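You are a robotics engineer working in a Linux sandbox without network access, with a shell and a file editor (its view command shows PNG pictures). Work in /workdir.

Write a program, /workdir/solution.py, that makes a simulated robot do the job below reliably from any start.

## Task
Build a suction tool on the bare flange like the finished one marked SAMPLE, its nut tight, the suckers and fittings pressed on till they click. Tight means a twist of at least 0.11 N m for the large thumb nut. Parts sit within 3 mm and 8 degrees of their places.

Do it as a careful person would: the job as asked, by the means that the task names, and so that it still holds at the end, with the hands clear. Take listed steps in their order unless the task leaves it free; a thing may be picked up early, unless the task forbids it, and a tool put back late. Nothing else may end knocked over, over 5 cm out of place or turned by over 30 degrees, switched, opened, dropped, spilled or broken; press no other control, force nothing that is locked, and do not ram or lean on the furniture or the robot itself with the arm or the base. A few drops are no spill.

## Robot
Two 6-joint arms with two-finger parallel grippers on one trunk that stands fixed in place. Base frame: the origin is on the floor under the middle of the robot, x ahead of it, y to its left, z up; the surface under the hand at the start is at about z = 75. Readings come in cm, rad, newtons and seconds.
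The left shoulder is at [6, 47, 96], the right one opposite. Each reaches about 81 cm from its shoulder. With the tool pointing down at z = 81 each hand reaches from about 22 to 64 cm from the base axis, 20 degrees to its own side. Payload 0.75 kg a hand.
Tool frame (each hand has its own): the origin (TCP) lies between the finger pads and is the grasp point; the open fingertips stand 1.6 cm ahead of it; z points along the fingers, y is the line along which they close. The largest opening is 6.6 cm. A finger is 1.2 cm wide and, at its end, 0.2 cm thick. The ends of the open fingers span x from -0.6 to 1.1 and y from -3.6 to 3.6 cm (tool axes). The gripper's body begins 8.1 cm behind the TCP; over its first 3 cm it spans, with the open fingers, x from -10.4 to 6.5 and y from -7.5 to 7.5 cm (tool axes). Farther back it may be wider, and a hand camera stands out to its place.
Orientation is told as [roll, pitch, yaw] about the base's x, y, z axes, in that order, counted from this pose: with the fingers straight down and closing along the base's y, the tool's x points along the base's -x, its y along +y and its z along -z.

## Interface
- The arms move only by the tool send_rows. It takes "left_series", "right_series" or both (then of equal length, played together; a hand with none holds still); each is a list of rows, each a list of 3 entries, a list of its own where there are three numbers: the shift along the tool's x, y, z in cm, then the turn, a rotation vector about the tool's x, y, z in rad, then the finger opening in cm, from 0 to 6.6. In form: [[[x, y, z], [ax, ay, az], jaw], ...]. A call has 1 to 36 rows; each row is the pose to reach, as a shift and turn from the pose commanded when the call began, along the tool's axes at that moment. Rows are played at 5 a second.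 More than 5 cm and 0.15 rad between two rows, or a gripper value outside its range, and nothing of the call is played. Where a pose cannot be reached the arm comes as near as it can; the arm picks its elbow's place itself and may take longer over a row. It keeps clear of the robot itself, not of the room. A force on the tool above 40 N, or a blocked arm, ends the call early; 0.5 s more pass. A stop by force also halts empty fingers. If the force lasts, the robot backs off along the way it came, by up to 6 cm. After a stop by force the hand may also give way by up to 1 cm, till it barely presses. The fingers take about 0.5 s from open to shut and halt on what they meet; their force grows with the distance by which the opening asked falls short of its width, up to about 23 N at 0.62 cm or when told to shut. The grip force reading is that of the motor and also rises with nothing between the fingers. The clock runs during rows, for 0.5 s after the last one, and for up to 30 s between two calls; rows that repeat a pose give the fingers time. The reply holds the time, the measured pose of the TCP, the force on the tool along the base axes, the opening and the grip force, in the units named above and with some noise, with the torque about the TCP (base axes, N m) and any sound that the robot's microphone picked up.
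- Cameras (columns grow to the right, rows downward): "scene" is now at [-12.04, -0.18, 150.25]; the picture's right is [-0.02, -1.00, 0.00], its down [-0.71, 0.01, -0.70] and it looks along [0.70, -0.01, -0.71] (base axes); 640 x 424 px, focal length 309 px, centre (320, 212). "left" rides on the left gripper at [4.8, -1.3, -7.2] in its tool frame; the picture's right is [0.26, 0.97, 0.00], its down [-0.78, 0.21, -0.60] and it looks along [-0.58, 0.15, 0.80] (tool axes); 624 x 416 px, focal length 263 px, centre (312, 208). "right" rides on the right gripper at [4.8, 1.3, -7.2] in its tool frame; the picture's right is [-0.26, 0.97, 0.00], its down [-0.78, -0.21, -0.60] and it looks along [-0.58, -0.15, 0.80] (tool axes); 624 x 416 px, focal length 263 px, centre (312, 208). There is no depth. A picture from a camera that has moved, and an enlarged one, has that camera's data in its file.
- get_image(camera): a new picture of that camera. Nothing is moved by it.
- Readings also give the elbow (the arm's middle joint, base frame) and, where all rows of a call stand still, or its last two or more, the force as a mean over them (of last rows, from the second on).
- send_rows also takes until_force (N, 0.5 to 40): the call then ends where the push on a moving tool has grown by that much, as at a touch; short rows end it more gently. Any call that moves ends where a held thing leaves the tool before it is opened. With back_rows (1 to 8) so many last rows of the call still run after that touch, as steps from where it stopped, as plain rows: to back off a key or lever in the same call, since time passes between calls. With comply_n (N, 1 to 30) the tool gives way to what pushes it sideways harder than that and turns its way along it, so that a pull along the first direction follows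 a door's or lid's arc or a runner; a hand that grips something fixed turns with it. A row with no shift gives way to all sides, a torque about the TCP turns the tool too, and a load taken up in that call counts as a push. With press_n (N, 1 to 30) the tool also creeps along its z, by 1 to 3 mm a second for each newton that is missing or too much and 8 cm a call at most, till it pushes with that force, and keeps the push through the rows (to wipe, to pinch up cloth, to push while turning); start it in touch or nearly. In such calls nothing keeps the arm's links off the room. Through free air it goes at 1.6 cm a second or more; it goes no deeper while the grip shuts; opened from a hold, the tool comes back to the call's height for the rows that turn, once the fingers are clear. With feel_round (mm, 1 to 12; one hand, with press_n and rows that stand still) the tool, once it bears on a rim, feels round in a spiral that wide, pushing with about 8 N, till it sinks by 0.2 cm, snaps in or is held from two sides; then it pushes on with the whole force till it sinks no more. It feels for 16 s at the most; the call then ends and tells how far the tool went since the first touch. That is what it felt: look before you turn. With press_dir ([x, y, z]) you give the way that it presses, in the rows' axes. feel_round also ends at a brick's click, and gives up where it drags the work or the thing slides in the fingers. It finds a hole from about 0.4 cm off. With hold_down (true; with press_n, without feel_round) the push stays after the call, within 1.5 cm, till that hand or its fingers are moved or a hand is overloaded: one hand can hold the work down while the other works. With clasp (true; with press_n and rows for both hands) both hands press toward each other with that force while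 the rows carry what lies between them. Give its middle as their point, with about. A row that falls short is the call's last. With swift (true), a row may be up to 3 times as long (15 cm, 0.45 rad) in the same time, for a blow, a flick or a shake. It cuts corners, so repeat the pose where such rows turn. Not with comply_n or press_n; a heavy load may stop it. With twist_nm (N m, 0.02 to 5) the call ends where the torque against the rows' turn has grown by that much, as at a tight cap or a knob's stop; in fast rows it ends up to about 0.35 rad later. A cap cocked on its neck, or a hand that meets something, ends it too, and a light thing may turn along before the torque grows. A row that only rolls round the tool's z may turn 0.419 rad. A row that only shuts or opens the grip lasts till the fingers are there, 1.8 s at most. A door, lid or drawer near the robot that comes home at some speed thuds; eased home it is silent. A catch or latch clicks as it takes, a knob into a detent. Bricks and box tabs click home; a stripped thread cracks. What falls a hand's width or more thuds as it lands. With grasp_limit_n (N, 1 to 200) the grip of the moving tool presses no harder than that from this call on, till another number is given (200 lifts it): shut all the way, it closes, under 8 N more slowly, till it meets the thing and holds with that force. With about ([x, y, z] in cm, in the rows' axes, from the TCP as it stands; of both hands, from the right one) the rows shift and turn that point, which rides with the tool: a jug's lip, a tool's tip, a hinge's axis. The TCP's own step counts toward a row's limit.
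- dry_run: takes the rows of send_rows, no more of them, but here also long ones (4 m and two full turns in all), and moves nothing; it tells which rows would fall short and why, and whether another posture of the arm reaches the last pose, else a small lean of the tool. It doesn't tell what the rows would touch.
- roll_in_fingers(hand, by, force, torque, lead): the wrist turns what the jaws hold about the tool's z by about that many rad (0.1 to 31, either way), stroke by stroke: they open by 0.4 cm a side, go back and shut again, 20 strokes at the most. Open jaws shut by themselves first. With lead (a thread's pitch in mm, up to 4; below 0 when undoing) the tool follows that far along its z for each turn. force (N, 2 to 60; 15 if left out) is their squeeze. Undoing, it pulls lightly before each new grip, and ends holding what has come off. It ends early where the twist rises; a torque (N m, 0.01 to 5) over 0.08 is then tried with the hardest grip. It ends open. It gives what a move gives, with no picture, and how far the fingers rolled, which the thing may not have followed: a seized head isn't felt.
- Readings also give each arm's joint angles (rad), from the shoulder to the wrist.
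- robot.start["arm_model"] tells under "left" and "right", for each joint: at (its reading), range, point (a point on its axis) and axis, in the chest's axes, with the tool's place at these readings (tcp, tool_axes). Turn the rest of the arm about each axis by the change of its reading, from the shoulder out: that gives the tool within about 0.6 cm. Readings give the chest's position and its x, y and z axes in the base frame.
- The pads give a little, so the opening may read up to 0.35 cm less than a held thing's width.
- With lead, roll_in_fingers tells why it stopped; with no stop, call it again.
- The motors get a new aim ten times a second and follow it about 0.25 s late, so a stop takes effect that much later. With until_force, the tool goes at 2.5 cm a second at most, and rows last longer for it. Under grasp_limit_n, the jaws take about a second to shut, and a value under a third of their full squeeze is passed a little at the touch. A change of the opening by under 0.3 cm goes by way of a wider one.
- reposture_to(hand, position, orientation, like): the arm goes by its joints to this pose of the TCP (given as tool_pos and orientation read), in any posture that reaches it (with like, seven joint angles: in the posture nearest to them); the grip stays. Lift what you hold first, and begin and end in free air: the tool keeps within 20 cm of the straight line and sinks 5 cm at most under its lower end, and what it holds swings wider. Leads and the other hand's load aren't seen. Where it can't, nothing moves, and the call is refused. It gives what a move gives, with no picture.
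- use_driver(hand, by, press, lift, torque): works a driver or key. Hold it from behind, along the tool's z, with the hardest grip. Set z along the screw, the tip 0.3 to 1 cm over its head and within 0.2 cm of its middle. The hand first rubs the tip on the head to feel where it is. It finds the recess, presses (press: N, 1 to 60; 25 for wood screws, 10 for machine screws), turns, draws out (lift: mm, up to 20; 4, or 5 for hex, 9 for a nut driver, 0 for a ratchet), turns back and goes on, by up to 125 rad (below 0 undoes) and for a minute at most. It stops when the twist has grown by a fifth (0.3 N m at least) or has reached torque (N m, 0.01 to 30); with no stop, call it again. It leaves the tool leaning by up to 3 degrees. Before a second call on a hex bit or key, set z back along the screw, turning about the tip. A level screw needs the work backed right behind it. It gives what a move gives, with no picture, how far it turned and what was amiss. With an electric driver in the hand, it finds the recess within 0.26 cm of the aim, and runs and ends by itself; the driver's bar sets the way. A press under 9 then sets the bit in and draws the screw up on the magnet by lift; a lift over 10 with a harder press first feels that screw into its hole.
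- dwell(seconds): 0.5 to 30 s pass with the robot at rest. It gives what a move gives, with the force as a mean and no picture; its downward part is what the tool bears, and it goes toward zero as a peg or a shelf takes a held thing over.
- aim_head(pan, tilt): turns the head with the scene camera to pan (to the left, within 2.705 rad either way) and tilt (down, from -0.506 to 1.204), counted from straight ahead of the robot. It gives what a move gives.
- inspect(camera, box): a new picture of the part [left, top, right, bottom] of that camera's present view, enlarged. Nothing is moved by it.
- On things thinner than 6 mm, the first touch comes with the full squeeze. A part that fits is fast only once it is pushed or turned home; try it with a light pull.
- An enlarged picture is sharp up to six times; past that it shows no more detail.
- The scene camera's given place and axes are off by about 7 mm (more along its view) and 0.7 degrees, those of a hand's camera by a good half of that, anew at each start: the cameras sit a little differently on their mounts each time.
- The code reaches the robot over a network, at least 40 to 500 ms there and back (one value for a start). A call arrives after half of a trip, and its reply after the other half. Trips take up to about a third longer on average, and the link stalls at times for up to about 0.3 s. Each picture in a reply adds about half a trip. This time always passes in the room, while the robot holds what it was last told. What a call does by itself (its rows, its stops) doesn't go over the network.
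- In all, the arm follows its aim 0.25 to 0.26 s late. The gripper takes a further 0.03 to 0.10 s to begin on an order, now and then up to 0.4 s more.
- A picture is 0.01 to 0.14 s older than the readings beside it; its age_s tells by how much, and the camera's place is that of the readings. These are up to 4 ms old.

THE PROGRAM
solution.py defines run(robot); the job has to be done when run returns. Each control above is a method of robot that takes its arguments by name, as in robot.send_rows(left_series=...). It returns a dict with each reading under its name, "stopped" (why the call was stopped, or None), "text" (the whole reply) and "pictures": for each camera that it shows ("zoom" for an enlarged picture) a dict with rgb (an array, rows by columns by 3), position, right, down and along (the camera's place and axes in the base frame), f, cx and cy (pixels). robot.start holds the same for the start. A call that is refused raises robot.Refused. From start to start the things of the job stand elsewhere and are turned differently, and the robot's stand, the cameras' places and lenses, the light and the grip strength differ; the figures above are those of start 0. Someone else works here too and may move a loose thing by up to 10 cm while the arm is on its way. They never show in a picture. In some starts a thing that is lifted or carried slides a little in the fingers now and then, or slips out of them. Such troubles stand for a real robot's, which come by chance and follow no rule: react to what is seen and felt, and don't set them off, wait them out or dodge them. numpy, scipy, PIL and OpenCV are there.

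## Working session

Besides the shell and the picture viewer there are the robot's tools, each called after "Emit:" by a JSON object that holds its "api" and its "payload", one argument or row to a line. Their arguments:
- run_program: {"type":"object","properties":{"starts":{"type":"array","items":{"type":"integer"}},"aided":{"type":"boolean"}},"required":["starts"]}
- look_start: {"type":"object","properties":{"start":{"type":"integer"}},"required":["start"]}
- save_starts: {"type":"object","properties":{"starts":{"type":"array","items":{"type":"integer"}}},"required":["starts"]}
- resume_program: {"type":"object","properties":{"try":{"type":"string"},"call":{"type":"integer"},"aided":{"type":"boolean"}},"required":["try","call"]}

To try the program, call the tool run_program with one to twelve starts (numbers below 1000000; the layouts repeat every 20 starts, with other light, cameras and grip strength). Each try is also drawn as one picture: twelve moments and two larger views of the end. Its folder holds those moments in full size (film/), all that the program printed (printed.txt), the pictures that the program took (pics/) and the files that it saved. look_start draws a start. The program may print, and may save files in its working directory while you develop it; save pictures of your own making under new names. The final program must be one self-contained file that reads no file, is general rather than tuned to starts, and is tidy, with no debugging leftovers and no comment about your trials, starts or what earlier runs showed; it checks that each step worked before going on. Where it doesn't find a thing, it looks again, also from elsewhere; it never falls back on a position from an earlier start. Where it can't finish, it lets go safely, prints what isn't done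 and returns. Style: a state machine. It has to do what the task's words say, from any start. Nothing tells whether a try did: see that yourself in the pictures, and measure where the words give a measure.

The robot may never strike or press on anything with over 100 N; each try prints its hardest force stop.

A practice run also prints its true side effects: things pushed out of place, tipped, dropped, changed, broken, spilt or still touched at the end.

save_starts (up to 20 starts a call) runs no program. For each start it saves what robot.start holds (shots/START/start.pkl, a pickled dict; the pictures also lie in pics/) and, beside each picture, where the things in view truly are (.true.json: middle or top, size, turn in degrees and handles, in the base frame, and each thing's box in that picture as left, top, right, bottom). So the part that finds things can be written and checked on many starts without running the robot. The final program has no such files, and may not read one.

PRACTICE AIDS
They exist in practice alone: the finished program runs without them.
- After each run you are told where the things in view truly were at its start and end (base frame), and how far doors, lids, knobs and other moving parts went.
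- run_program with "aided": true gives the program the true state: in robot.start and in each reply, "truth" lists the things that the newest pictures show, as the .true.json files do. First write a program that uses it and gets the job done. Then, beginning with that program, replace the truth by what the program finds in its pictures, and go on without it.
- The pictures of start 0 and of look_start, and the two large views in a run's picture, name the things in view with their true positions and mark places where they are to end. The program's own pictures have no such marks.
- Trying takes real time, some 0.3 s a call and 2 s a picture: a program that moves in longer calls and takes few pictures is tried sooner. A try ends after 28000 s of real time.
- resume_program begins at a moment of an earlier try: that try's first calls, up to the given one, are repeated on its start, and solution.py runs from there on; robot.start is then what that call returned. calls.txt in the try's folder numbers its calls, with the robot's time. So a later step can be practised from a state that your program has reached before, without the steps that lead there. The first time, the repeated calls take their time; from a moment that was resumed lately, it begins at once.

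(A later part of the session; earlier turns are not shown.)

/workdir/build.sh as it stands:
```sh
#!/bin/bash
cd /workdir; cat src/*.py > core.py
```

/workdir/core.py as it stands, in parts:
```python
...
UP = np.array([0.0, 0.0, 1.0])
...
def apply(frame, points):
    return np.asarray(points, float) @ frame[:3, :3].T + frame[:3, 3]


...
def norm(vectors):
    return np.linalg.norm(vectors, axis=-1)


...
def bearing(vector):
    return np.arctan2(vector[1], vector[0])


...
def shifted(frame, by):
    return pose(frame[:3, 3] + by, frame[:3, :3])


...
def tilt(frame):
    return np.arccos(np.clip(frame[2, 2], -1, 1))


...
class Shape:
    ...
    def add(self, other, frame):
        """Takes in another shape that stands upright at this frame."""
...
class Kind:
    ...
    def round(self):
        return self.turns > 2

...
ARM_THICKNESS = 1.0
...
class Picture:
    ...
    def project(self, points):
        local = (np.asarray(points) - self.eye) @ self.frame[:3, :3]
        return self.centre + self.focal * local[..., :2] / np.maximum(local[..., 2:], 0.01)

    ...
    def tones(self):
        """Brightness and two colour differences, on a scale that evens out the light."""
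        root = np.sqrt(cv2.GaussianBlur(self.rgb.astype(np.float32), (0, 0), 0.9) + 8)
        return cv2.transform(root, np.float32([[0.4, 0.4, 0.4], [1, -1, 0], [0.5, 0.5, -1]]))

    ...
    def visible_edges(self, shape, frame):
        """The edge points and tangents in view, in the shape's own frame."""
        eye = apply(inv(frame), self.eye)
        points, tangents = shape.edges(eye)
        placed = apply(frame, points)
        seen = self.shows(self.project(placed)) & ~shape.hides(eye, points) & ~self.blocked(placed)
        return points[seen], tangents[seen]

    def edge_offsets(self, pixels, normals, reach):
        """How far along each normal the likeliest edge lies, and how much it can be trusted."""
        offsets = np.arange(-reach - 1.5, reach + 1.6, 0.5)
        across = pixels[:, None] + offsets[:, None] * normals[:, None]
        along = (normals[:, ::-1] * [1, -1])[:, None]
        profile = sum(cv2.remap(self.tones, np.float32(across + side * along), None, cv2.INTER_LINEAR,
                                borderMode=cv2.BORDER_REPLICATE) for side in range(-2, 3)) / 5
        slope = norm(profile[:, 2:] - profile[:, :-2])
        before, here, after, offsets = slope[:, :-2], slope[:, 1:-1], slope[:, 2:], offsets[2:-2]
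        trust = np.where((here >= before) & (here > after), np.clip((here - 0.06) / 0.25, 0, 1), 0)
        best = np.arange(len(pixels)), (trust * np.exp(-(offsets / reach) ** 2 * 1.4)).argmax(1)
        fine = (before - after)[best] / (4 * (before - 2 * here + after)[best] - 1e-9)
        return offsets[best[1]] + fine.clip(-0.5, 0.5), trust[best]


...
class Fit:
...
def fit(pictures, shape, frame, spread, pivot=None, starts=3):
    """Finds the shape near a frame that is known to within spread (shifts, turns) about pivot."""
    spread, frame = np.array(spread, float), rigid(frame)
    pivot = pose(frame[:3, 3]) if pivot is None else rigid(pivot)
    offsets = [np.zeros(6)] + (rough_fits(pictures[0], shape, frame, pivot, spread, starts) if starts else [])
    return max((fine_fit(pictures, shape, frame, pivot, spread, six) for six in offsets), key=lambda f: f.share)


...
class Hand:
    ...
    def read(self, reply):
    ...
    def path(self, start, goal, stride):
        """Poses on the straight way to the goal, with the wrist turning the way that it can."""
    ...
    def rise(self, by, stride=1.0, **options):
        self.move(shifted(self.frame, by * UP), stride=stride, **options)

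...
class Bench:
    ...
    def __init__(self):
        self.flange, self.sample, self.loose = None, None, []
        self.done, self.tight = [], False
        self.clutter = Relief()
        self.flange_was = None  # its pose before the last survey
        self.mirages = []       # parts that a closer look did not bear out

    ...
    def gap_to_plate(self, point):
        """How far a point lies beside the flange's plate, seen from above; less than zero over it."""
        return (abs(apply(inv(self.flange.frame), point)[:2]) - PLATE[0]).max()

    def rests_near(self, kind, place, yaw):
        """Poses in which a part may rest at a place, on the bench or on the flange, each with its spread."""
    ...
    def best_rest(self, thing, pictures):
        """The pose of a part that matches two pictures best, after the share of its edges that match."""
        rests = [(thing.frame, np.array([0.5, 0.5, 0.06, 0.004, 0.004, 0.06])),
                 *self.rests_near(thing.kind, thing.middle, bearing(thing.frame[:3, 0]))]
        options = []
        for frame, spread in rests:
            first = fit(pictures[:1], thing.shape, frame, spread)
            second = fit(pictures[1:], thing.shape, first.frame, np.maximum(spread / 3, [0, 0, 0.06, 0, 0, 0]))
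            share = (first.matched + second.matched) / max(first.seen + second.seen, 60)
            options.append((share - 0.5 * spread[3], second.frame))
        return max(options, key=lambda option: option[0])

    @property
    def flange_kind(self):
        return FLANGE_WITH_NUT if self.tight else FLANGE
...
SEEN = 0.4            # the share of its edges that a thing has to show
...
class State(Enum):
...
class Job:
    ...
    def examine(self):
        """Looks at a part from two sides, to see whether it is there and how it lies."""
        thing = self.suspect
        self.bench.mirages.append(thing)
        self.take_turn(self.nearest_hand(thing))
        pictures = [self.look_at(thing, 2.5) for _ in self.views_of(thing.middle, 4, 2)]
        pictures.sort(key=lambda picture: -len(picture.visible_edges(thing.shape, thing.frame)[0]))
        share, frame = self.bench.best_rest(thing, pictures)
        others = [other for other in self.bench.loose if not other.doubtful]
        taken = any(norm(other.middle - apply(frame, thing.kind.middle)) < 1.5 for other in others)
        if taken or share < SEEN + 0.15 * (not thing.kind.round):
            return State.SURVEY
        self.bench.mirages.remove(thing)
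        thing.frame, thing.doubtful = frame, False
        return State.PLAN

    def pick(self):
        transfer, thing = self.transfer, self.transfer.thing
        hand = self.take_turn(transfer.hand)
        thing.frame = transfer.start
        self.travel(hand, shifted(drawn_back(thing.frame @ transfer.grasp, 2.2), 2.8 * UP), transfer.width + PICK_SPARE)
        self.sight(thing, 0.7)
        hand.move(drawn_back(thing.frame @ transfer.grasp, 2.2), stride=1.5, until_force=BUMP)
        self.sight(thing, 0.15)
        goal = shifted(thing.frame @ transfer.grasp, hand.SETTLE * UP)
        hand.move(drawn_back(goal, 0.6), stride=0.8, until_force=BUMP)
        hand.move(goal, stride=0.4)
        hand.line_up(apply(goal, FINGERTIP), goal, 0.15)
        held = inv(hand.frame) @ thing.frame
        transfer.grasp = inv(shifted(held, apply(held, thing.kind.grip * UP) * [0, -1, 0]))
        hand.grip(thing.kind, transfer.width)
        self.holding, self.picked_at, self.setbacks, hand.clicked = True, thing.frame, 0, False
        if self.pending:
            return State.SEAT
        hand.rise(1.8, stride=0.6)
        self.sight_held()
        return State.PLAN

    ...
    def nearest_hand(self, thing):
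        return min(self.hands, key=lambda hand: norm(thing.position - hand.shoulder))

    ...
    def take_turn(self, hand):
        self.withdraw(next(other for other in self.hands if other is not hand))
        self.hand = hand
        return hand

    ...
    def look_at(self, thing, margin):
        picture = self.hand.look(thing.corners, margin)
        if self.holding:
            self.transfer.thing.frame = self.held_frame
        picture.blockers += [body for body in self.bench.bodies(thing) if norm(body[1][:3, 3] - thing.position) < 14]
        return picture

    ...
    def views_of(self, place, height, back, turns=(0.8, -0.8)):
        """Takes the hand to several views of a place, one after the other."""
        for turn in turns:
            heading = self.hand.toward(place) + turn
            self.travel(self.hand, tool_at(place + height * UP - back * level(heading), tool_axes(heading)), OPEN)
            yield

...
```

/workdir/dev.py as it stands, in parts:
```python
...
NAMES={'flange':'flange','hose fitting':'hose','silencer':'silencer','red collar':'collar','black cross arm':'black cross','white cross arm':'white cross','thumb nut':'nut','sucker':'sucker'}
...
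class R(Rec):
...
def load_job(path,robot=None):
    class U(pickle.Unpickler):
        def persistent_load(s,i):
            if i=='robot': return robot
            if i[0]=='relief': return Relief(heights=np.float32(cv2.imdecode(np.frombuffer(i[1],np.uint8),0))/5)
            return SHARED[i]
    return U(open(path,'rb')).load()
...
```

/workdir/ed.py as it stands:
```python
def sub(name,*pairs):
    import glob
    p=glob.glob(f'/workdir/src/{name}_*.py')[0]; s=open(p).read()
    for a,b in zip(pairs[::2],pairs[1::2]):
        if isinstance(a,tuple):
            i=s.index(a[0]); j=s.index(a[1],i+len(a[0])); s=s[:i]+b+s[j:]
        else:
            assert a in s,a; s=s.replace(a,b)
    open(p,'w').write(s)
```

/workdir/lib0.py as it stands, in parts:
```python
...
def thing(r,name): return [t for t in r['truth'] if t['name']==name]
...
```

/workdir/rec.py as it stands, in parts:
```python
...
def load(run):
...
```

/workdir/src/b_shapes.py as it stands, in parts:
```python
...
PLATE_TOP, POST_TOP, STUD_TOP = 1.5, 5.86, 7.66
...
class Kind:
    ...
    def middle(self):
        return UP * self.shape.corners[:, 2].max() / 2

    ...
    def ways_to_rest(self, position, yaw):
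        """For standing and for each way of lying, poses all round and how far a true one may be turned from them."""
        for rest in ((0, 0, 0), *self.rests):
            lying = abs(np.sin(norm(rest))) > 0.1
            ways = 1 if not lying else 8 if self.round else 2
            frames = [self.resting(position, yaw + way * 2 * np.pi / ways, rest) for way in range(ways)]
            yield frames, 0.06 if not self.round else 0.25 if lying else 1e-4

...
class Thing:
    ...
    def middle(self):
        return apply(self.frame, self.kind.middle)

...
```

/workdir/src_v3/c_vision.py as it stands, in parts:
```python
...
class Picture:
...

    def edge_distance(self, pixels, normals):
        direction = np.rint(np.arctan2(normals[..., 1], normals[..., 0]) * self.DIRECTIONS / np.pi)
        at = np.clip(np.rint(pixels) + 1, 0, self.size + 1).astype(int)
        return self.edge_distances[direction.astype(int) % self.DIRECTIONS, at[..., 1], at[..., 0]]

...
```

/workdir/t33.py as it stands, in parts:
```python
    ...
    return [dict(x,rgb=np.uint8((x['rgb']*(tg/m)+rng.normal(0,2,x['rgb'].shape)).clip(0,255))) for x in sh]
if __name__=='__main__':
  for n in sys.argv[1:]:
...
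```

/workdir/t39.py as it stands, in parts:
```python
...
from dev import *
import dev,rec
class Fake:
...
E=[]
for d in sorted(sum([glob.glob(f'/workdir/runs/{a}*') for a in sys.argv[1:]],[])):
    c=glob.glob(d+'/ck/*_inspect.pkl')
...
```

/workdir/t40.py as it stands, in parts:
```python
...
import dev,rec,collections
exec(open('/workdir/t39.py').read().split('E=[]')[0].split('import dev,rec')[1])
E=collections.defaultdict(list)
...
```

```bash
cd /workdir && cat src/d_survey.py && sed -n '/^class Kind/,/def grasps/p' src/b_shapes.py && cat pic.py t31.py
```

```text
# ---------------------------------------------------------------- finding things on the bench

NEAR, FAR, SIDE = 12.0, 76.0, 52.0  # the part of the bench that is searched and mapped
FARTHEST = 65.0                     # how far ahead a thing can lie and still be taken
CELL = 0.2


def disc(radius):
    return cv2.getStructuringElement(cv2.MORPH_ELLIPSE, (2 * round(radius) + 1,) * 2)


def top_view(pictures, cell):
    """Pictures taken from one place, joined as if the camera looked straight down at the bench."""
    eye, size = pictures[0].eye, (round(2 * SIDE / cell), round((FAR - NEAR) / cell))
    total = np.zeros((size[1], size[0], 4), np.float32)
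    view = Picture({"rgb": total[..., :3], "f": (eye[2] - BENCH) / cell, "cx": (SIDE - eye[1]) / cell,
                    "cy": (FAR - eye[0]) / cell}, pose(eye, [[0, -1, 0], [-1, 0, 0], [0, 0, -1]]),
                   pictures[0].blockers + [(ROBOT_DECK, pose())])
    for picture in pictures:
        weight = np.outer(np.hanning(picture.size[1]), np.hanning(picture.size[0]))[..., None]
        back = picture.lens @ picture.frame[:3, :3].T @ view.frame[:3, :3] @ np.linalg.inv(view.lens)
        total += cv2.warpPerspective(np.float32(np.dstack([picture.rgb * weight, weight])), back, size,
                                     flags=cv2.INTER_LINEAR | cv2.WARP_INVERSE_MAP)
    view.rgb = np.uint8(total[..., :3] / np.maximum(total[..., 3:], 1e-9) + 0.4)
    return view


class Survey:
    """One look over the bench. Colours suggest where a thing may be, its edges decide."""

    def __init__(self, pictures):
        self.view, self.map = top_view(pictures, 0.08), top_view(pictures, CELL)
        self.known = cv2.dilate(np.uint8(self.map.rgb.max(2) == 0), disc(2))
        for shape, frame in self.view.blockers:
            self.known |= self.silhouette(shape, frame, 0.3)
        self.cells = self.map.at_height(np.stack(np.meshgrid(*map(np.arange, self.map.size)), -1), BENCH)
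        self.in_reach = self.cells[..., 0] < FARTHEST
        small = cv2.resize(self.view.rgb, tuple(self.map.size), interpolation=cv2.INTER_AREA)
        tones = cv2.transform(np.log(cv2.GaussianBlur(np.float32(small), (0, 0), 0.5) + 6),
                              np.float32([[1 / 3, 1 / 3, 1 / 3], [1, -1, 0], [0, 1, -1]]))
        wood = np.median(tones[tones[..., 0] > np.percentile(tones[..., 0], 98) - 0.5], 0)
        for _ in range(2):
            like = np.float32((abs(tones - wood) < [0.7, 0.07, 0.1]).all(2))[..., None]
            near = cv2.blur(cv2.blur(np.dstack([(tones - wood) * like, like]), (41, 41)), (41, 41))
            wood = wood + near[..., :3] / (near[..., 3:] + 0.02)
        light, red, yellow = np.moveaxis(tones - wood, 2, 0)
        warm = red + yellow
        self.wooden = ((warm > -0.12) | (small[..., 0] > 250)) & (warm < 0.7) & (light > -1.6)
        self.bare, self.dim = self.wooden & (warm < 0.22) & (light > -1.1), light < -0.3
        self.colours = {
            "blue": ramp(warm, -0.5, -0.9),
            "red": ramp(red, 0.4, 0.8) * ramp(yellow, 0.5, 0.3),
            "orange": ramp(red, 0.28, 0.4) * ramp(yellow, 0.1, 0.25) * ramp(red, 1.2, 1.0),
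            "brass": ramp(yellow, 0.2, 0.42) * ramp(red, 0.45, 0.35),
            "yellow": ramp(yellow, 0.55, 0.8),
            "grey": ramp(warm, -0.07, -0.16) * ramp(warm, -0.7, -0.5) * ramp(light, -1.5, -1.1),
            "black": ramp(light, -0.9, -1.4),
            "any": np.float32(~self.bare),
        }

    def silhouette(self, shape, frame, margin=0.0):
        mask = np.zeros_like(self.known)
        for corners in shape.solids:
            pixels = np.rint(self.map.project(apply(frame, corners)).clip(-9999, 9999))
            cv2.fillConvexPoly(mask, cv2.convexHull(np.int32(pixels)), 1)
        return cv2.dilate(mask, disc(margin / CELL))

    def note(self, shape, frame):
        """Takes a known thing out of the further search."""
        self.known |= self.silhouette(shape, frame, 0.4)
        self.view.blockers.append((shape, frame))

    @cached_property
    def edge_field(self):
        """The edges on the map, as vectors with twice the angle that they face."""
        angle, strength = self.view.gradient
        field = np.dstack([np.cos(2 * angle), np.sin(2 * angle)]) * ramp(strength, 0.1, 0.3)[..., None]
        return cv2.resize(field, tuple(self.map.size), interpolation=cv2.INTER_AREA) * (1 - self.known)[..., None]

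    def outlined(self, out):
        """How well the edges round each place follow an outline, given by the distances from it."""
        rim, angle = abs(out - 0.05) < 0.17, 2 * np.arctan2(*np.gradient(out))
        return sum(cv2.filter2D(self.edge_field[..., index], -1, np.float32(part * rim / rim.sum()))
                   for index, part in enumerate((np.cos(angle), np.sin(angle))))

    def patches(self, colour, face, count, least, skip=()):
        """The places and yaws where a face of this size stands out by its colour or, given none, by its outline."""
        reach = int((np.hypot(*face[:2]) + 1.5) / CELL)
        x, y = np.mgrid[reach:-reach - 1:-1, reach:-reach - 1:-1] * CELL
        yaws = [0.0] if face[0] == face[1] else np.linspace(0, np.pi, 24 if colour else 48, endpoint=False)
        scores = []
        for yaw in yaws:
            out = np.maximum(abs(x * np.cos(yaw) + y * np.sin(yaw)) - face[0],
                             abs(y * np.cos(yaw) - x * np.sin(yaw)) - face[1])
            inside, ring = (np.float32(mask / mask.sum()) for mask in (out < 0.01, (out > 0.5) & (out < 1.2)))
            if colour:
                score = cv2.filter2D(self.colours[colour] * (1 - self.known), -1, inside - ring)
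            else:
                score = self.outlined(out if len(yaws) > 1 else np.hypot(x, y) - face[0])
            scores.append(score * ramp(cv2.filter2D(np.float32(self.bare), -1, ring), 0.15, 0.7))
        best = np.max(scores, 0) * self.in_reach
        for place in skip:
            cv2.circle(best, np.int32(self.map.project(place)), int(1.5 / CELL), 0, -1)
        for _ in range(count):
            _, score, _, pixel = cv2.minMaxLoc(best)
            if score < least:
                return
            yield self.map.at_height(pixel, BENCH + face[2]), yaws[np.argmax([s[pixel[::-1]] for s in scores])]
            cv2.circle(best, pixel, int(1.6 * face[0] / CELL), 0, -1)

    def match(self, shape, frames, shift, turn):
        spread = [shift, shift, 0.02, 0.002, 0.002, turn]
        return max((fit([self.view], shape, frame, spread, starts=2) for frame in frames), key=lambda f: f.share)

    def find_sample(self):
        for label, yaw in self.patches("yellow", (5.5, 1.2, SAMPLE_LABEL[2]), 4, 0.04):
            frame = on_bench(label, yaw - np.pi) @ pose(SAMPLE_LABEL * [-1, -1, 0])
            found = self.match(SAMPLE, [frame], 0.6, 0.08)
            if found.share > 0.3 and found.matched > 150:
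                self.note(SAMPLE, found.frame)
                return found.frame
        return None

    def find_flange(self, kind, shape, last):
        """The flange, which with the parts on it has this shape, and may have stayed at its last pose."""
        def guesses():
            if last is not None:
                yield [levelled(last)]
            for colour, ways in (("grey", 4), (None, 4), ("any", 20)):
                for place, yaw in self.patches(colour, kind.face, 4, 0.15):
                    yield [on_bench(place, yaw + way * 2 * np.pi / ways) for way in range(ways)]

        for frames in guesses():
            found = self.match(shape, frames, 0.8, 0.12)
            found = self.match(shape, [found.frame, found.frame @ pose(axes=rot(np.pi * UP))], 0.1, 0.02)
            if found.share > 0.4:
                self.note(shape, found.frame)
                return Thing(kind, shape, found.frame)
        return None

    def find_parts(self, kind, wanted, skip):
        """Up to so many loose parts of a kind, standing or lying, away from the places to skip."""
        finds = []
        cues = list(zip(kind.colours.split(), (kind.face[2], kind.middle[2]))) + [(None, kind.face[2])] * kind.pale
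        for colour, height in cues:
            for place, yaw in self.patches(colour, kind.face, wanted + 3, 0.2, skip):
                if sum(score > 0.55 and not thing.doubtful for score, thing in finds) < wanted:
                    score, thing = self.part_at(kind, place, yaw, height)
                    others = [other.middle for _, other in finds] + skip
                    if score > 0.4 and all(norm(thing.middle - other) > 1.2 for other in others):
                        finds.append((score, thing))
        things = [thing for _, thing in sorted(finds, key=lambda find: -find[0])[:wanted]]
        for thing in things:
            self.note(kind.shape, thing.frame)
        return things

    def part_at(self, kind, place, yaw, height):
        """How likely, and in which pose, a part shows the point at this height of its axis at this place."""
        options = []
        for frames, turn in kind.ways_to_rest(place, yaw):
            marks = [apply(frame, height * UP) for frame in frames]
            frames = [shifted(frame, self.map.at_height(self.map.project(place), mark[2]) - mark)
                      for frame, mark in zip(frames, marks)]
            found = self.match(kind.shape, frames, 0.3, turn)
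            fallen = tilt(found.frame) > 0.5
            score = self.likeness(kind, found) - 0.05 * fallen
            options.append((score, Thing(kind, kind.shape, found.frame, fallen or score < 0.5)))
            if score > 0.65:
                break
        return max(options, key=lambda option: option[0])

    def likeness(self, kind, found):
        """The share of matching edges, less where the colour is missing or no bare bench lies around."""
        inside = self.silhouette(kind.shape, found.frame)
        ring = cv2.dilate(inside, disc(6)) > (cv2.dilate(inside, disc(2)) | self.known)
        if not inside.any() or not ring.any():
            return 0.0
        shade = (sum(self.colours[colour] for colour in kind.colours.split()) * (1 - self.known))[inside > 0].mean()
        return found.share * ramp(self.bare[ring].mean(), 0.1, 0.35) * max(ramp(shade, 0.02, 0.1), 0.85 * kind.pale)

    def clutter(self):
        """How high unknown things may stand on each cell of the map; cells off the bench count as taken."""
        def filled(mask, gap):
            closed = cv2.morphologyEx(np.uint8(mask) & (1 - self.known), cv2.MORPH_CLOSE, disc(gap))
            return cv2.morphologyEx(closed & (1 - self.known), cv2.MORPH_OPEN, disc(3))

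        outlines = cv2.findContours(filled(self.bare, 0), cv2.RETR_EXTERNAL, cv2.CHAIN_APPROX_SIMPLE)[0]
        bench = cv2.fillConvexPoly(0 * self.known, cv2.convexHull(max(outlines, key=cv2.contourArea)), 1)
        sharp = cv2.resize(cv2.dilate(self.view.gradient[1], disc(1)), tuple(self.map.size)) > 0.13
        tops, sides = filled(~self.wooden, 1) & bench, filled(~self.bare | self.dim | sharp, 9) & bench
        column, heights = sides.copy(), 1.2 * np.float32(filled(~self.bare, 3) & bench)
        heights[(heights == 0) & (cv2.erode(bench, disc(1.6 / CELL)) == 0)] = 0.2
        for height in range(2, 14):
            pixels = np.float32(self.map.project(self.cells + height * UP))
            column &= cv2.remap(sides, pixels, None, cv2.INTER_NEAREST)
            heights[column & cv2.remap(tops, pixels, None, cv2.INTER_NEAREST) > 0] = height
        heights[self.cells[..., 0] < ROBOT_DECK.corners[:, 0].max()] = 11
        return heights


class Kind:
    name: str
    shape: Shape
    colours: str
    face: tuple         # half length, half width and height of the face that shows them
    width: float        # across the fingers
    grip: float         # the height of the point that the fingers hold
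    depth: float        # how far behind the fingertips that point lies
    turns: int          # in how many ways round its axis it looks the same
    rests: tuple = ()   # the rotations from upright in which it lies still
    weight: float = 0.0

    @property
    def round(self):
        return self.turns > 2

    @property
    def pale(self):
        """Whether it may have the colour of a brightly lit bench."""
        return self.colours == "grey"

    @property
    def middle(self):
        return UP * self.shape.corners[:, 2].max() / 2

    def resting(self, position, yaw=0.0, rest=(0, 0, 0)):
        """The pose in which it rests on the bench with its middle over this position."""
        frame = on_bench(position, yaw) @ pose(axes=rot(rest)) @ pose(-self.middle)
        return shifted(frame, (BENCH - apply(frame, self.shape.corners)[:, 2].min()) * UP)

    def ways_to_rest(self, position, yaw):
        """For standing and for each way of lying, poses all round and how far a true one may be turned from them."""
        for rest in ((0, 0, 0), *self.rests):
            lying = abs(np.sin(norm(rest))) > 0.1
            ways = 1 if not lying else 8 if self.round else 2
            frames = [self.resting(position, yaw + way * 2 * np.pi / ways, rest) for way in range(ways)]
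            yield frames, 0.06 if not self.round else 0.25 if lying else 1e-4

    @cached_property
    def symmetries(self):
        return np.array([pose(axes=rot(UP * index * 2 * np.pi / self.turns)) for index in range(self.turns)])

    @cached_property
    def grasps(self):
"""pic.py run call call ... [run call ...] -> v/a.png"""
import rec,sys,cv2,numpy as np
ims=[]; W=int(__import__('os').environ.get('W',468)); C=int(__import__('os').environ.get('C',3))
for a in sys.argv[1:]:
    if not a.isdigit(): L=rec.load('runs/'+a); continue
    for c,p in L[int(a)][2]['pictures'].items():
        im=cv2.resize(cv2.imread(p['file']),(W,W*2//3),interpolation=cv2.INTER_AREA); cv2.putText(im,a,(5,20),0,.6,(0,0,255),2); ims.append(im)
while len(ims)%C: ims.append(0*ims[0])
cv2.imwrite('v/a.png',np.vstack([np.hstack(ims[i:i+C]) for i in range(0,len(ims),C)]))
from t28 import *
ims=[]
for run in sys.argv[1:]:
    s=Survey([Picture(x) for x in surveys(glob.glob('/workdir/runs/'+run)[0])[0]])
    ims+=[s.view.rgb[:750,200:1100],np.uint8(np.dstack([s.colours['grey'],s.bare*.4,s.colours['blue']])*255)[:300,80:440]]
save(ims,2,600)
```

```bash
cd /workdir && grep "stock" runs/033_start62/dev.txt | sed "s/('sucke[^)]*), //g" | tail -9 | cut -c1-200; ls runs/033_start62/ck | sort -n | sed -n '/246/,/290/p' | tr '\n' ' '; python3 pic.py 033_start62 274 276 287 289
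```

```text
  stock True [('flang', [35.6, 1.3]), ('white', [38.1, -12.0], 132), ('thumb', [28.6, -6.2])]
  stock True [('flang', [35.6, 1.3]), ('white', [60.5, -33.7], 132), ('thumb', [28.6, -6.2])]
  stock True [('flang', [35.6, 1.3]), ('white', [60.5, -33.7], 132), ('thumb', [28.6, -6.2])]
  stock True [('flang', [35.6, 1.3]), ('white', [60.5, -33.6], 132), ('thumb', [28.6, -6.2])]
  stock True [('flang', [35.6, 1.3]), ('white', [37.0, -12.4], 132), ('thumb', [28.6, -6.2])]
  stock True [('flang', [35.6, 1.3]), ('white', [39.3, -11.5], 132), ('thumb', [28.6, -6.2])]
  stock True [('flang', [35.6, 1.3]), ('white', [60.5, -33.6], 132), ('thumb', [28.6, -6.2])]
  stock True [('flang', [35.6, 1.3]), ('white', [60.5, -33.7], 132), ('thumb', [28.6, -6.2])]
  stock True [('flang', [35.6, 1.3]), ('white', [60.5, -33.9], 132), ('thumb', [28.6, -6.2])]
246_recover.pkl 250_survey.pkl 259_check.pkl 259_plan.pkl 263_survey.pkl 272_examine.pkl 272_plan.pkl 276_survey.pkl 285_examine.pkl 285_plan.pkl 289_plan.pkl 289_recover.pkl 290_survey.pkl 
```

View /workdir/v/a.png

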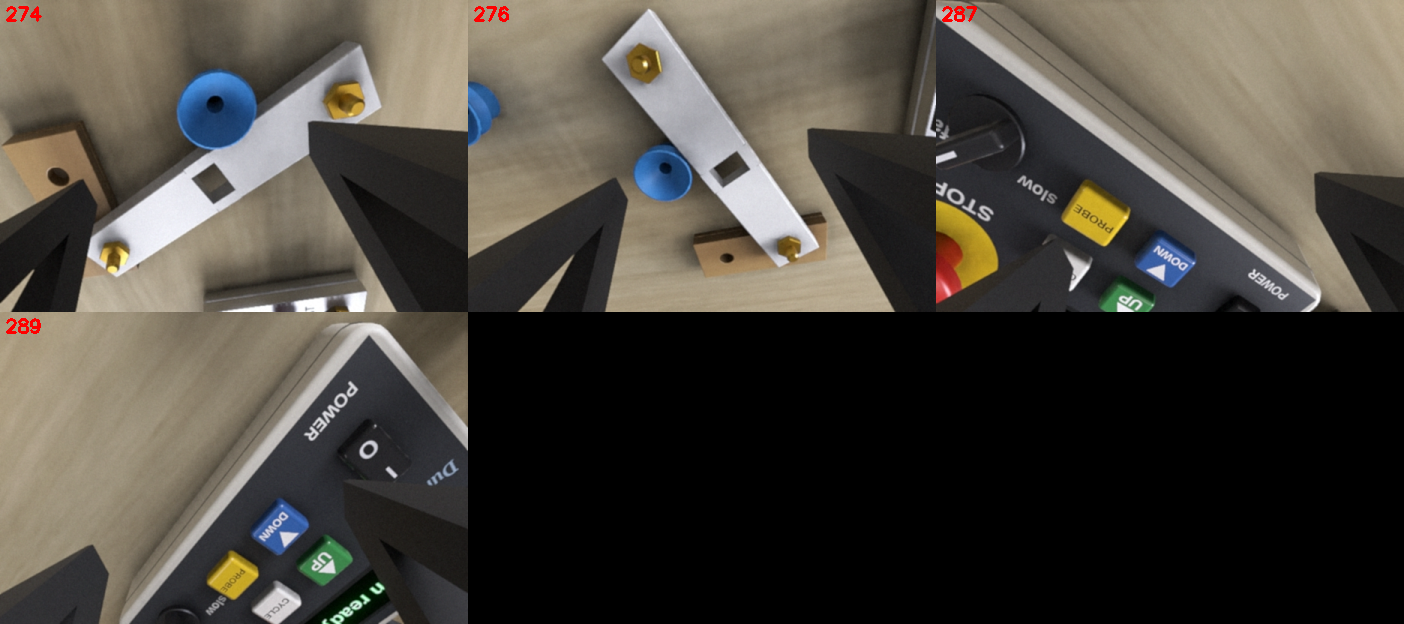

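```bash
cd /workdir && cp -r src src_v4 && python3 - <<'E'
from ed import sub
sub('c','''    seen: int       # how many are in view
''','''    seen: int       # how many are in view
    details: float  # the share that match of those which don't run along the shape's x
''',
'return Fit(current, 0, 0)','return Fit(current, 0, 0, 0)',
('    matched = (near / (1 +','def fit('),
'''    matches = near / (1 + ((offsets - rates @ change) / 1.5) ** 2)
    details = matches[np.concatenate([abs(tangents[:, 0]) < 0.99 for _, _, tangents in samples])]
    return Fit(current, matches.sum() - 0.3 * np.square(six / spread).sum(), len(near), details.sum() / max(len(details), 20))


''')
sub('f',('    def rests_near(','    def search_flange'),
'''    def rests_near(self, kind, place, yaw):
        """Poses in which a part may rest at a place, flat or propped on something, each with its spread."""
        on_plate = self.gap_to_plate(place) < 0
        for frames, turn in kind.ways_to_rest(place, yaw):
            for frame in frames:
                yield shifted(frame, PLATE_TOP * on_plate * UP), np.array([0.7, 0.7, 0.06, 0.004, 0.004, turn])
                yield shifted(frame, UP), np.array([0.7, 0.7, 0.6, 0.15, 0.15, max(turn, 0.12)])

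''')
E
./build.sh; sed -n '/^def cross_arm_shape/,/^def /p' src/b_shapes.py; cat > t42.py <<'E'
"""replays recorded examinations"""
import os,sys,glob; os.chdir('/tmp'); sys.path.insert(0,'/workdir')
from dev import *
import dev,rec
exec(open('/workdir/t39.py').read().split('E=[]')[0].split('import dev,rec')[1])
def cases(pats,ok):
  for d in sorted(sum([glob.glob(f'/workdir/runs/{a}*') for a in pats],[])):
    L=None
    for c in sorted(glob.glob(d+'/ck/*_examine.pkl'),key=os.path.getmtime):
        L=L or rec.load(d); n=int(os.path.basename(c).split('_')[0]); R=Fake(L,n)
        if L[0][2].get('clock',1)>0: break
        try:
            j=load_job(c,R); t=getattr(j,'suspect',None) or j.transfer.thing
            if not ok(t.kind): continue
            j.take_turn(j.nearest_hand(t)); P=[j.look_at(t,2.5) for _ in j.views_of(t.middle,4,2)]
        except Exception as e: continue
        P.sort(key=lambda p:-len(p.visible_edges(t.shape,t.frame)[0]))
        T=[x for x in R.last.get('truth',[]) if NAMES[t.kind.name] in x['name'] and norm(x['centre'][:2]-t.middle[:2])<5]
        yield d.split('/')[-1].replace('_start','_'),n,j,t,P,T[0] if T else None
if __name__=='__main__':
  for d,n,j,t,P,T in cases(sys.argv[1:],lambda k:not k.round):
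    O=[]
    for frame,spread in [(t.frame,np.array([.5,.5,.06,.004,.004,.06])),*j.bench.rests_near(t.kind,t.middle,bearing(t.frame[:3,0]))]:
        a=fit(P[:1],t.shape,frame,spread); b=fit(P[1:],t.shape,a.frame,np.maximum(spread/3,[0,0,.06,0,0,0]))
        O.append(((a.matched+b.matched)/max(a.seen+b.seen,60)-.5*spread[3],(a.details+b.details)/2-.5*spread[3],np.degrees(tilt(b.frame))))
    O=np.array(O); print(d,n,t.kind.name[:3],'true',T and T['tilt'],'| %.2f %.2f %3d'%tuple(O[O[:,0].argmax()]),'| %.2f %.2f %3d'%tuple(O[O[:,1].argmax()]) if O[:,1].argmax()!=O[:,0].argmax() else '',flush=True)
E
OMP_NUM_THREADS=1 timeout 550 python3 t42.py 02[4-9] 03 > /tmp/o.txt 2>&1; cat /tmp/o.txt | cut -c1-70 | head -70
```

```text
def cross_arm_shape(hole, shoulder):
    shape = Shape().prism(rectangle(6.8, 1.3), 0.01, 0.99).outline(rectangle(*hole), 1.0, 0.15)
    for at in ((-PIN_SPAN, 0), (PIN_SPAN, 0)):
        shape.prism(polygon(0.64, 6, at), 1.0, shoulder)
        shape.lathe([(0.3, shoulder), (0.3, shoulder + 0.68), (0.2, shoulder + 0.8)], [0, 1, 2], at)
    return shape


FINGERTIP = np.array([0.36, 0.0, 1.53])  # the middle between the fingers' ends, in the tool frame


@lru_cache(maxsize=64)
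def finger_shape(opening):
026_930002 432 bla true 90 | 0.65 0.51  90 
026_930002 446 bla true 90 | 0.65 0.51  90 
026_930002 460 bla true 90 | 0.66 0.51  90 
026_930002 474 bla true 90 | 0.66 0.51  90 
026_930002 488 bla true 90 | 0.65 0.50  90 
026_930002 502 bla true 90 | 0.66 0.51  90 
026_930002 516 bla true 90 | 0.66 0.51  90 
026_930005 281 whi true None | 0.58 0.42  99 
026_930005 295 whi true None | 0.61 -0.07 146 | 0.57 0.42 100
026_930005 309 whi true None | 0.60 -0.07 147 | 0.58 0.42 100
026_930005 323 whi true None | 0.60 -0.07 145 | 0.56 0.40 100
026_930005 337 whi true None | 0.60 -0.07 147 | 0.58 0.42 100
026_930005 351 whi true None | 0.60 -0.07 146 | 0.59 0.45 100
026_930005 365 whi true None | 0.62 0.13 127 | 0.55 0.41  99
026_930009 35 whi true 0 | 0.74 0.62   0 
026_930009 180 whi true 0 | 0.74 0.61   0 
026_930009 310 whi true 0 | 0.75 0.62   0 
026_930009 396 bla true 90 | 0.62 0.49  89 
026_930009 424 whi true 0 | 0.75 0.62   0 
026_930009 429 bla true None | 0.08 0.11  89 
026_930009 445 whi true 0 | 0.78 0.31 158 | 0.76 0.64   0
026_930009 450 bla true 90 | 0.69 0.58  89 | 0.69 0.58  89
026_930009 480 bla true 56 | 0.65 0.43 123 
026_930009 505 bla true 56 | 0.65 0.40 123 
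026_930009 530 bla true 56 | 0.65 0.42 123 
026_930009 555 bla true 56 | 0.65 0.42 123 
028_920006 90 whi true 90 | 0.86 0.83  89 | 0.86 0.84  89
028_920006 110 whi true 0 | 0.77 0.65   0 
028_920006 146 bla true 90 | 0.68 0.56  90 
028_920006 166 bla true 0 | 0.64 0.54   0 
028_920006 233 bla true 90 | 0.67 0.53  90 
028_920006 253 bla true 0 | 0.66 0.51   0 
028_920012 91 whi true 90 | 0.76 0.64  90 
028_920012 111 whi true 0 | 0.76 0.65   0 
028_920012 171 whi true 132 | 0.87 0.73 132 
028_920012 191 whi true 0 | 0.69 0.58   0 
029_44 183 bla true 0 | 0.63 0.51   0 
031_52 183 bla true 0 | 0.71 0.57   0 
031_56 179 bla true 0 | 0.72 0.60   0 | 0.72 0.60   0
031_58 247 whi true 0 | 0.79 0.78   0 | 0.78 0.78   0
033_60 35 whi true 0 | 0.77 0.68   0 
033_62 272 whi true 5 | 0.61 -0.01 148 | 0.60 0.54   5
033_62 285 whi true None | 0.63 -0.00 132 | 0.59 0.44 104
033_62 299 whi true None | 0.62 0.02 132 | 0.58 0.41  76
033_62 313 whi true None | 0.62 -0.00 132 | 0.52 0.33 107
033_62 327 whi true 5 | 0.65 0.09 153 | 0.58 0.49   5
033_62 340 whi true 5 | 0.58 0.51   5 
033_62 353 whi true None | 0.61 -0.00 132 | 0.59 0.37 102
033_62 367 whi true None | 0.59 0.02 132 | 0.55 0.40  75
033_62 381 whi true None | 0.58 -0.07 129 | 0.57 0.41  77
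033_63 232 whi true 0 | 0.75 0.65   0 
033_69 182 bla true 90 | 0.63 0.52  90 
033_69 202 bla true 0 | 0.67 0.56   0 
```

```bash
cd /workdir && python3 - <<'E'
from ed import sub
sub('c','''    def edge_offsets(self''','''    @cached_property
    def brassy(self):
        """The pixels on and beside things that are much yellower than the bench."""
        yellow = self.tones[..., 2] / self.tones[..., 0]
        return cv2.dilate(yellow, np.ones((7, 7))) > np.median(yellow) + 0.12

    def edge_offsets(self''')
s=open('t42.py').read()
s=s[:s.index("        O.append")]+'''        B=[]
        for p,f in zip(P,(a,b)):
            q=p.visible_edges(t.shape,f.frame)[0]; x,y=np.int32(p.project(apply(f.frame,q[q[:,2]>1.1]))).T; B+=list(p.brassy[y,x])
        O.append(((a.matched+b.matched)/max(a.seen+b.seen,60)-.5*spread[3],(a.details+b.details)/2-.5*spread[3],sum(B)/max(len(B),20),len(B),np.degrees(tilt(b.frame))))
    O=np.array(O); S=O[:,0]*O[:,2]; k=S.argmax(); oth=abs(O[:,4]-O[k,4])>15
    print(d,n,t.kind.name[:3],T and T['tilt'],'| %.2f %.2f %.2f/%d %3d'%tuple(O[k]),'| %.2f %.2f %.2f/%d %3d'%tuple(O[oth][S[oth].argmax()]),flush=True)
'''
s=s.replace("    O=[]\n","    O=[]\n    if n in (446,460,474,488,502,516,309,323,337,530,555): continue\n")
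open('t42.py','w').write(s)
E
./build.sh; export OMP_NUM_THREADS=1; (timeout 550 python3 t42.py 02[4-8] > /tmp/o.txt 2>&1 &  timeout 550 python3 t42.py 029 03 > /tmp/o2.txt 2>&1; wait); cat /tmp/o.txt /tmp/o2.txt | cut -c1-80 | head -70
```

```text
026_930002 432 bla 90 | 0.65 0.51 0.95/323  90 | 0.38 0.27 0.86/229 116
026_930005 281 whi None | 0.47 -0.00 0.00/0 132 | 0.18 0.04 0.00/316   0
026_930005 295 whi None | 0.49 -0.00 0.00/0 132 | 0.19 0.06 0.00/315   0
026_930005 351 whi None | 0.47 -0.00 0.00/0 132 | 0.19 0.05 0.00/316   0
026_930005 365 whi None | 0.49 -0.00 0.00/0 132 | 0.18 0.05 0.00/318   0
026_930009 35 whi 0 | 0.74 0.62 1.00/308   0 | 0.38 0.53 1.00/147  89
026_930009 180 whi 0 | 0.74 0.61 1.00/278   0 | 0.37 0.54 1.00/145  89
026_930009 310 whi 0 | 0.75 0.62 1.00/285   0 | 0.46 0.30 0.82/194 120
026_930009 396 bla 90 | 0.62 0.49 1.00/321  89 | 0.38 0.24 0.94/233 116
026_930009 424 whi 0 | 0.75 0.62 1.00/314   0 | 0.49 0.31 0.74/197 113
026_930009 429 bla None | 0.05 -0.00 0.00/221 116 | 0.08 0.01 0.00/345   0
026_930009 445 whi 0 | 0.76 0.64 1.00/314   0 | 0.50 0.33 0.79/193 113
026_930009 450 bla 90 | 0.69 0.58 1.00/307  89 | 0.38 0.24 0.92/210 116
026_930009 480 bla 56 | 0.44 0.38 1.00/376  56 | 0.29 0.26 0.86/221 116
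026_930009 505 bla 56 | 0.36 0.34 0.99/384  45 | 0.27 0.25 0.86/221 116
028_920006 90 whi 90 | 0.86 0.83 0.96/124  89 | 0.41 0.17 0.80/54 113
028_920006 110 whi 0 | 0.77 0.65 0.91/276   0 | 0.52 0.37 0.74/172 120
028_920006 146 bla 90 | 0.68 0.56 1.00/300  90 | 0.41 0.23 0.93/203 116
028_920006 166 bla 0 | 0.64 0.54 1.00/384   0 | 0.27 0.19 0.91/113 124
028_920006 233 bla 90 | 0.67 0.53 0.96/249  90 | 0.38 0.32 0.75/157 122
028_920006 253 bla 0 | 0.66 0.51 0.98/301   0 | 0.33 0.33 0.92/93 131
028_920012 91 whi 90 | 0.76 0.64 1.00/172  90 | 0.51 0.53 1.00/63 121
028_920012 111 whi 0 | 0.76 0.65 0.86/203   0 | 0.33 0.26 0.65/110  80
028_920012 171 whi 132 | 0.87 0.73 0.81/68 132 | 0.36 0.28 0.08/134 113
028_920012 191 whi 0 | 0.69 0.58 1.00/311   0 | 0.50 0.46 0.67/109 108
029_44 183 bla 0 | 0.63 0.51 0.99/393   0 | 0.33 0.19 0.71/207 116
031_52 183 bla 0 | 0.71 0.57 0.99/331   0 | 0.32 0.26 0.92/90 137
031_56 179 bla 0 | 0.72 0.60 0.99/287   0 | 0.27 0.19 0.86/148 116
031_58 247 whi 0 | 0.79 0.78 1.00/157   0 | 0.49 0.19 0.66/97 101
033_60 35 whi 0 | 0.77 0.68 1.00/189   0 | 0.34 0.30 0.62/160  90
033_62 272 whi 5 | 0.60 0.54 1.00/310   5 | 0.44 0.26 0.67/97 110
033_62 285 whi None | 0.62 0.01 0.00/0 132 | 0.28 0.16 0.00/313   0
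033_62 299 whi None | 0.62 -0.00 0.00/0 132 | 0.22 0.03 0.00/316   0
033_62 313 whi None | 0.62 -0.00 0.00/0 132 | 0.20 0.04 0.00/314   0
033_62 327 whi 5 | 0.58 0.49 1.00/247   5 | 0.22 0.20 0.60/212  90
033_62 340 whi 5 | 0.58 0.51 0.98/314   5 | 0.36 0.04 0.31/52 132
033_62 353 whi None | 0.59 -0.00 0.00/0 132 | 0.26 0.14 0.00/313   0
033_62 367 whi None | 0.57 -0.00 0.00/0 132 | 0.26 0.14 0.00/313   0
033_62 381 whi None | 0.56 0.01 0.00/0 132 | 0.27 0.14 0.00/313   0
033_63 232 whi 0 | 0.75 0.65 1.00/231   0 | 0.25 0.27 0.68/171  90
033_69 182 bla 90 | 0.63 0.52 1.00/308  90 | 0.42 0.26 0.92/226 114
033_69 202 bla 0 | 0.67 0.56 1.00/298   0 | 0.33 0.18 0.68/260  90
```

```bash
cd /workdir && cp src_v4/c_vision.py src/c_vision.py && python3 - <<'E'
from ed import sub
sub('c','''    def edge_distance(self''','''    @cached_property
    def brassy(self):
        """The pixels on and beside things that are much yellower than the bench."""
        yellow = self.tones[..., 2] / self.tones[..., 0]
        return cv2.dilate(yellow, np.ones((7, 7))) > np.median(yellow) + 0.1

    def shows_pins(self, shape, frame):
        """For each point in view on a cross arm's pins, whether there is brass to be seen."""
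        points = self.visible_edges(shape, frame)[0]
        columns, rows = np.int32(self.project(apply(frame, points[points[:, 2] > 1.1 * ARM_THICKNESS]))).T
        return self.brassy[rows, columns]

    def edge_distance(self''')
sub('f','''            share = (first.matched + second.matched) / max(first.seen + second.seen, 60)
''','''            share = (first.matched + second.matched) / max(first.seen + second.seen, 60)
            if not thing.kind.round:
                pins = np.r_[pictures[0].shows_pins(thing.shape, first.frame),
                             pictures[1].shows_pins(thing.shape, second.frame)]
                share *= pins.sum() / max(len(pins), 20)
''')
sub('g','if taken or share < SEEN + 0.15 * (not thing.kind.round):','if taken or share < SEEN:',
'''        self.bench.mirages.remove(thing)
''','''        if self.setbacks < 2:
            self.bench.mirages.remove(thing)
''',
'''        if self.pending:
            return State.SEAT
        hand.rise(1.8''','''        self.bench.mirages = []
        if self.pending:
            return State.SEAT
        hand.rise(1.8''')
sub('f','# parts that a closer look did not bear out','# parts that a closer look or a try to pick them did not bear out')
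E
./build.sh; cat > t43.py <<'E'
from t42 import *
import collections
seen=set()
for d,n,j,t,P,T in cases(sys.argv[1:],lambda k:k.round):
    key=(d,t.kind.name,*np.round(t.middle[:2]/3))
    if key in seen: continue
    seen.add(key); O=[]; t0=time.time()
    for frame,spread in [(t.frame,np.array([.5,.5,.06,.004,.004,.06])),*j.bench.rests_near(t.kind,t.middle,bearing(t.frame[:3,0]))]:
        a=fit(P[:1],t.shape,frame,spread); b=fit(P[1:],t.shape,a.frame,np.maximum(spread/3,[0,0,.06,0,0,0]))
        O.append(((a.matched+b.matched)/max(a.seen+b.seen,60),np.degrees(tilt(b.frame)),apply(b.frame,t.shape.corners)[:,2].min()-75,spread[3]>.1))
    O=np.array(O); F,Q=O[O[:,3]==0],O[O[:,3]==1]
    print(d,n,t.kind.name[:3],T and T['tilt'],'| %.2f %3d'%tuple(F[F[:,0].argmax(),:2]),'| %.2f %3d %.1f'%tuple(Q[Q[:,0].argmax(),:3]),'%.0fs'%(time.time()-t0),'*'*int(Q[:,0].max()-.075>F[:,0].max()),flush=True)
E
export OMP_NUM_THREADS=1; (timeout 560 python3 t43.py 02[0-8] > /tmp/o.txt 2>&1 &  timeout 560 python3 t43.py 029 03 > /tmp/o2.txt 2>&1; wait); cat /tmp/o.txt /tmp/o2.txt | wc -l;  cat /tmp/o.txt /tmp/o2.txt | grep -v "suc 0 | 0.[789].   0 .*s $" | cut -c1-80 | head -60
```

```text
78
020_7 47 hos 90 | 0.66  90 | 0.70  86 -0.1 4s 
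020_7 68 hos 90 | 0.66  90 | 0.68  92 -0.3 4s 
020_910000 97 hos 90 | 0.65  90 | 0.69  91 -0.1 3s 
020_910000 137 sil 0 | 0.81   0 | 0.86   2 -0.2 3s 
020_910000 214 red 0 | 0.85   0 | 0.90   0 -0.2 3s 
020_910000 240 red 0 | 0.83   0 | 0.92   1 -0.2 4s *
020_910003 100 hos 90 | 0.67  90 | 0.73  89 -0.3 4s 
020_910003 170 sil 95 | 0.58  90 | 0.80  96 -0.4 3s *
020_910005 79 hos 90 | 0.64  90 | 0.70  91 -0.3 5s 
020_910005 158 red 90 | 0.78  90 | 0.82  89 -0.1 4s 
020_910005 601 suc 75 | 0.86  74 | 0.89  74 -0.1 4s 
020_910005 621 suc 75 | 0.86  74 | 0.91  74 -0.1 4s 
020_910005 686 suc 75 | 0.85  74 | 0.91  74 -0.1 3s 
020_910018 96 hos 90 | 0.64  90 | 0.70  92 -0.3 4s 
020_910018 238 red None | 0.07   0 | 0.09  18 1.2 3s 
020_910018 251 red 90 | 0.83  90 | 0.86  89 -0.1 3s 
020_910018 271 red 90 | 0.80  89 | 0.83  89 -0.2 3s 
020_910018 405 thu 90 | 0.67  89 | 0.64  89 0.1 3s 
020_910018 656 suc 75 | 0.77  74 | 0.83  75 -0.2 4s 
020_910019 97 hos 90 | 0.67  90 | 0.72  91 -0.2 4s 
020_910019 147 sil 95 | 0.54  90 | 0.78  96 -0.5 3s *
020_910019 167 sil 95 | 0.66  90 | 0.79  96 -0.4 3s *
020_910019 256 red 90 | 0.83  90 | 0.86  89 -0.2 4s 
020_910019 566 suc 75 | 0.89  74 | 0.93  74 -0.2 4s 
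020_910019 644 suc None | 0.04  73 | 0.05  79 0.7 4s 
026_930002 110 hos 90 | 0.65  90 | 0.68  91 -0.2 4s 
026_930002 183 hos 90 | 0.70  90 | 0.71  88 -0.0 4s 
026_930002 324 red None | 0.02  90 | 0.07  59 1.5 5s 
026_930002 357 red 0 | 0.82   0 | 0.87   1 1.4 4s 
026_930005 93 hos 0 | 0.36   0 | 0.84   0 1.5 4s *
026_930008 151 sil 95 | 0.55  90 | 0.75  98 -0.3 3s *
026_930008 172 sil 95 | 0.65  89 | 0.76  96 -0.4 3s *
026_930008 260 red None | 0.27  90 | 0.43  92 -0.1 4s *
026_930008 293 red None | 0.22  89 | 0.49  83 0.7 4s *
026_930008 337 red None | 0.33  90 | 0.34  85 1.1 4s 
026_930008 404 red None | 0.27  89 | 0.37  95 -0.1 4s *
026_930008 503 red None | 0.31  89 | 0.38  66 0.5 5s 
026_930008 537 red None | 0.32  90 | 0.49 105 -0.1 4s *
026_930008 576 red None | 0.32  90 | 0.36 116 0.8 4s 
026_930009 147 hos 0 | 0.17 179 | 0.20  76 0.7 4s 
026_930009 185 hos 0 | 0.71   0 | 0.72   0 1.4 3s 
026_930009 314 red 0 | 0.86   0 | 0.88   1 1.4 4s 
028_920006 142 suc 75 | 0.66  74 | 0.78  75 -0.3 4s *
029_41 288 thu 0 | 0.72   0 | 0.72   3 -0.0 4s 
029_45 93 sil 95 | 0.57  90 | 0.75  97 -0.3 3s *
029_45 113 sil 95 | 0.60  90 | 0.76  96 -0.2 3s *
029_46 47 hos 90 | 0.71  90 | 0.73  90 -0.2 4s 
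029_46 67 hos 90 | 0.74  89 | 0.73  90 -0.2 4s 
032_940002 300 thu None | 0.28  89 | 0.63  78 0.7 4s *
032_940002 313 thu None | 0.42  90 | 0.44  87 1.5 5s 
032_940002 331 thu None | 0.31  90 | 0.64  97 1.7 4s *
032_940002 397 thu None | 0.30  90 | 0.39  75 1.0 4s *
032_940002 412 thu None | 0.50  89 | 0.60   4 1.8 3s *
032_940002 433 thu None | 0.24  90 | 0.29 119 -0.0 3s 
033_62 165 red 0 | 0.85   0 | 0.85   1 -0.2 5s 
033_63 269 thu 0 | 0.69   0 | 0.69   1 0.1 5s 
033_71 49 hos 90 | 0.64  90 | 0.69  90 -0.2 4s 
```

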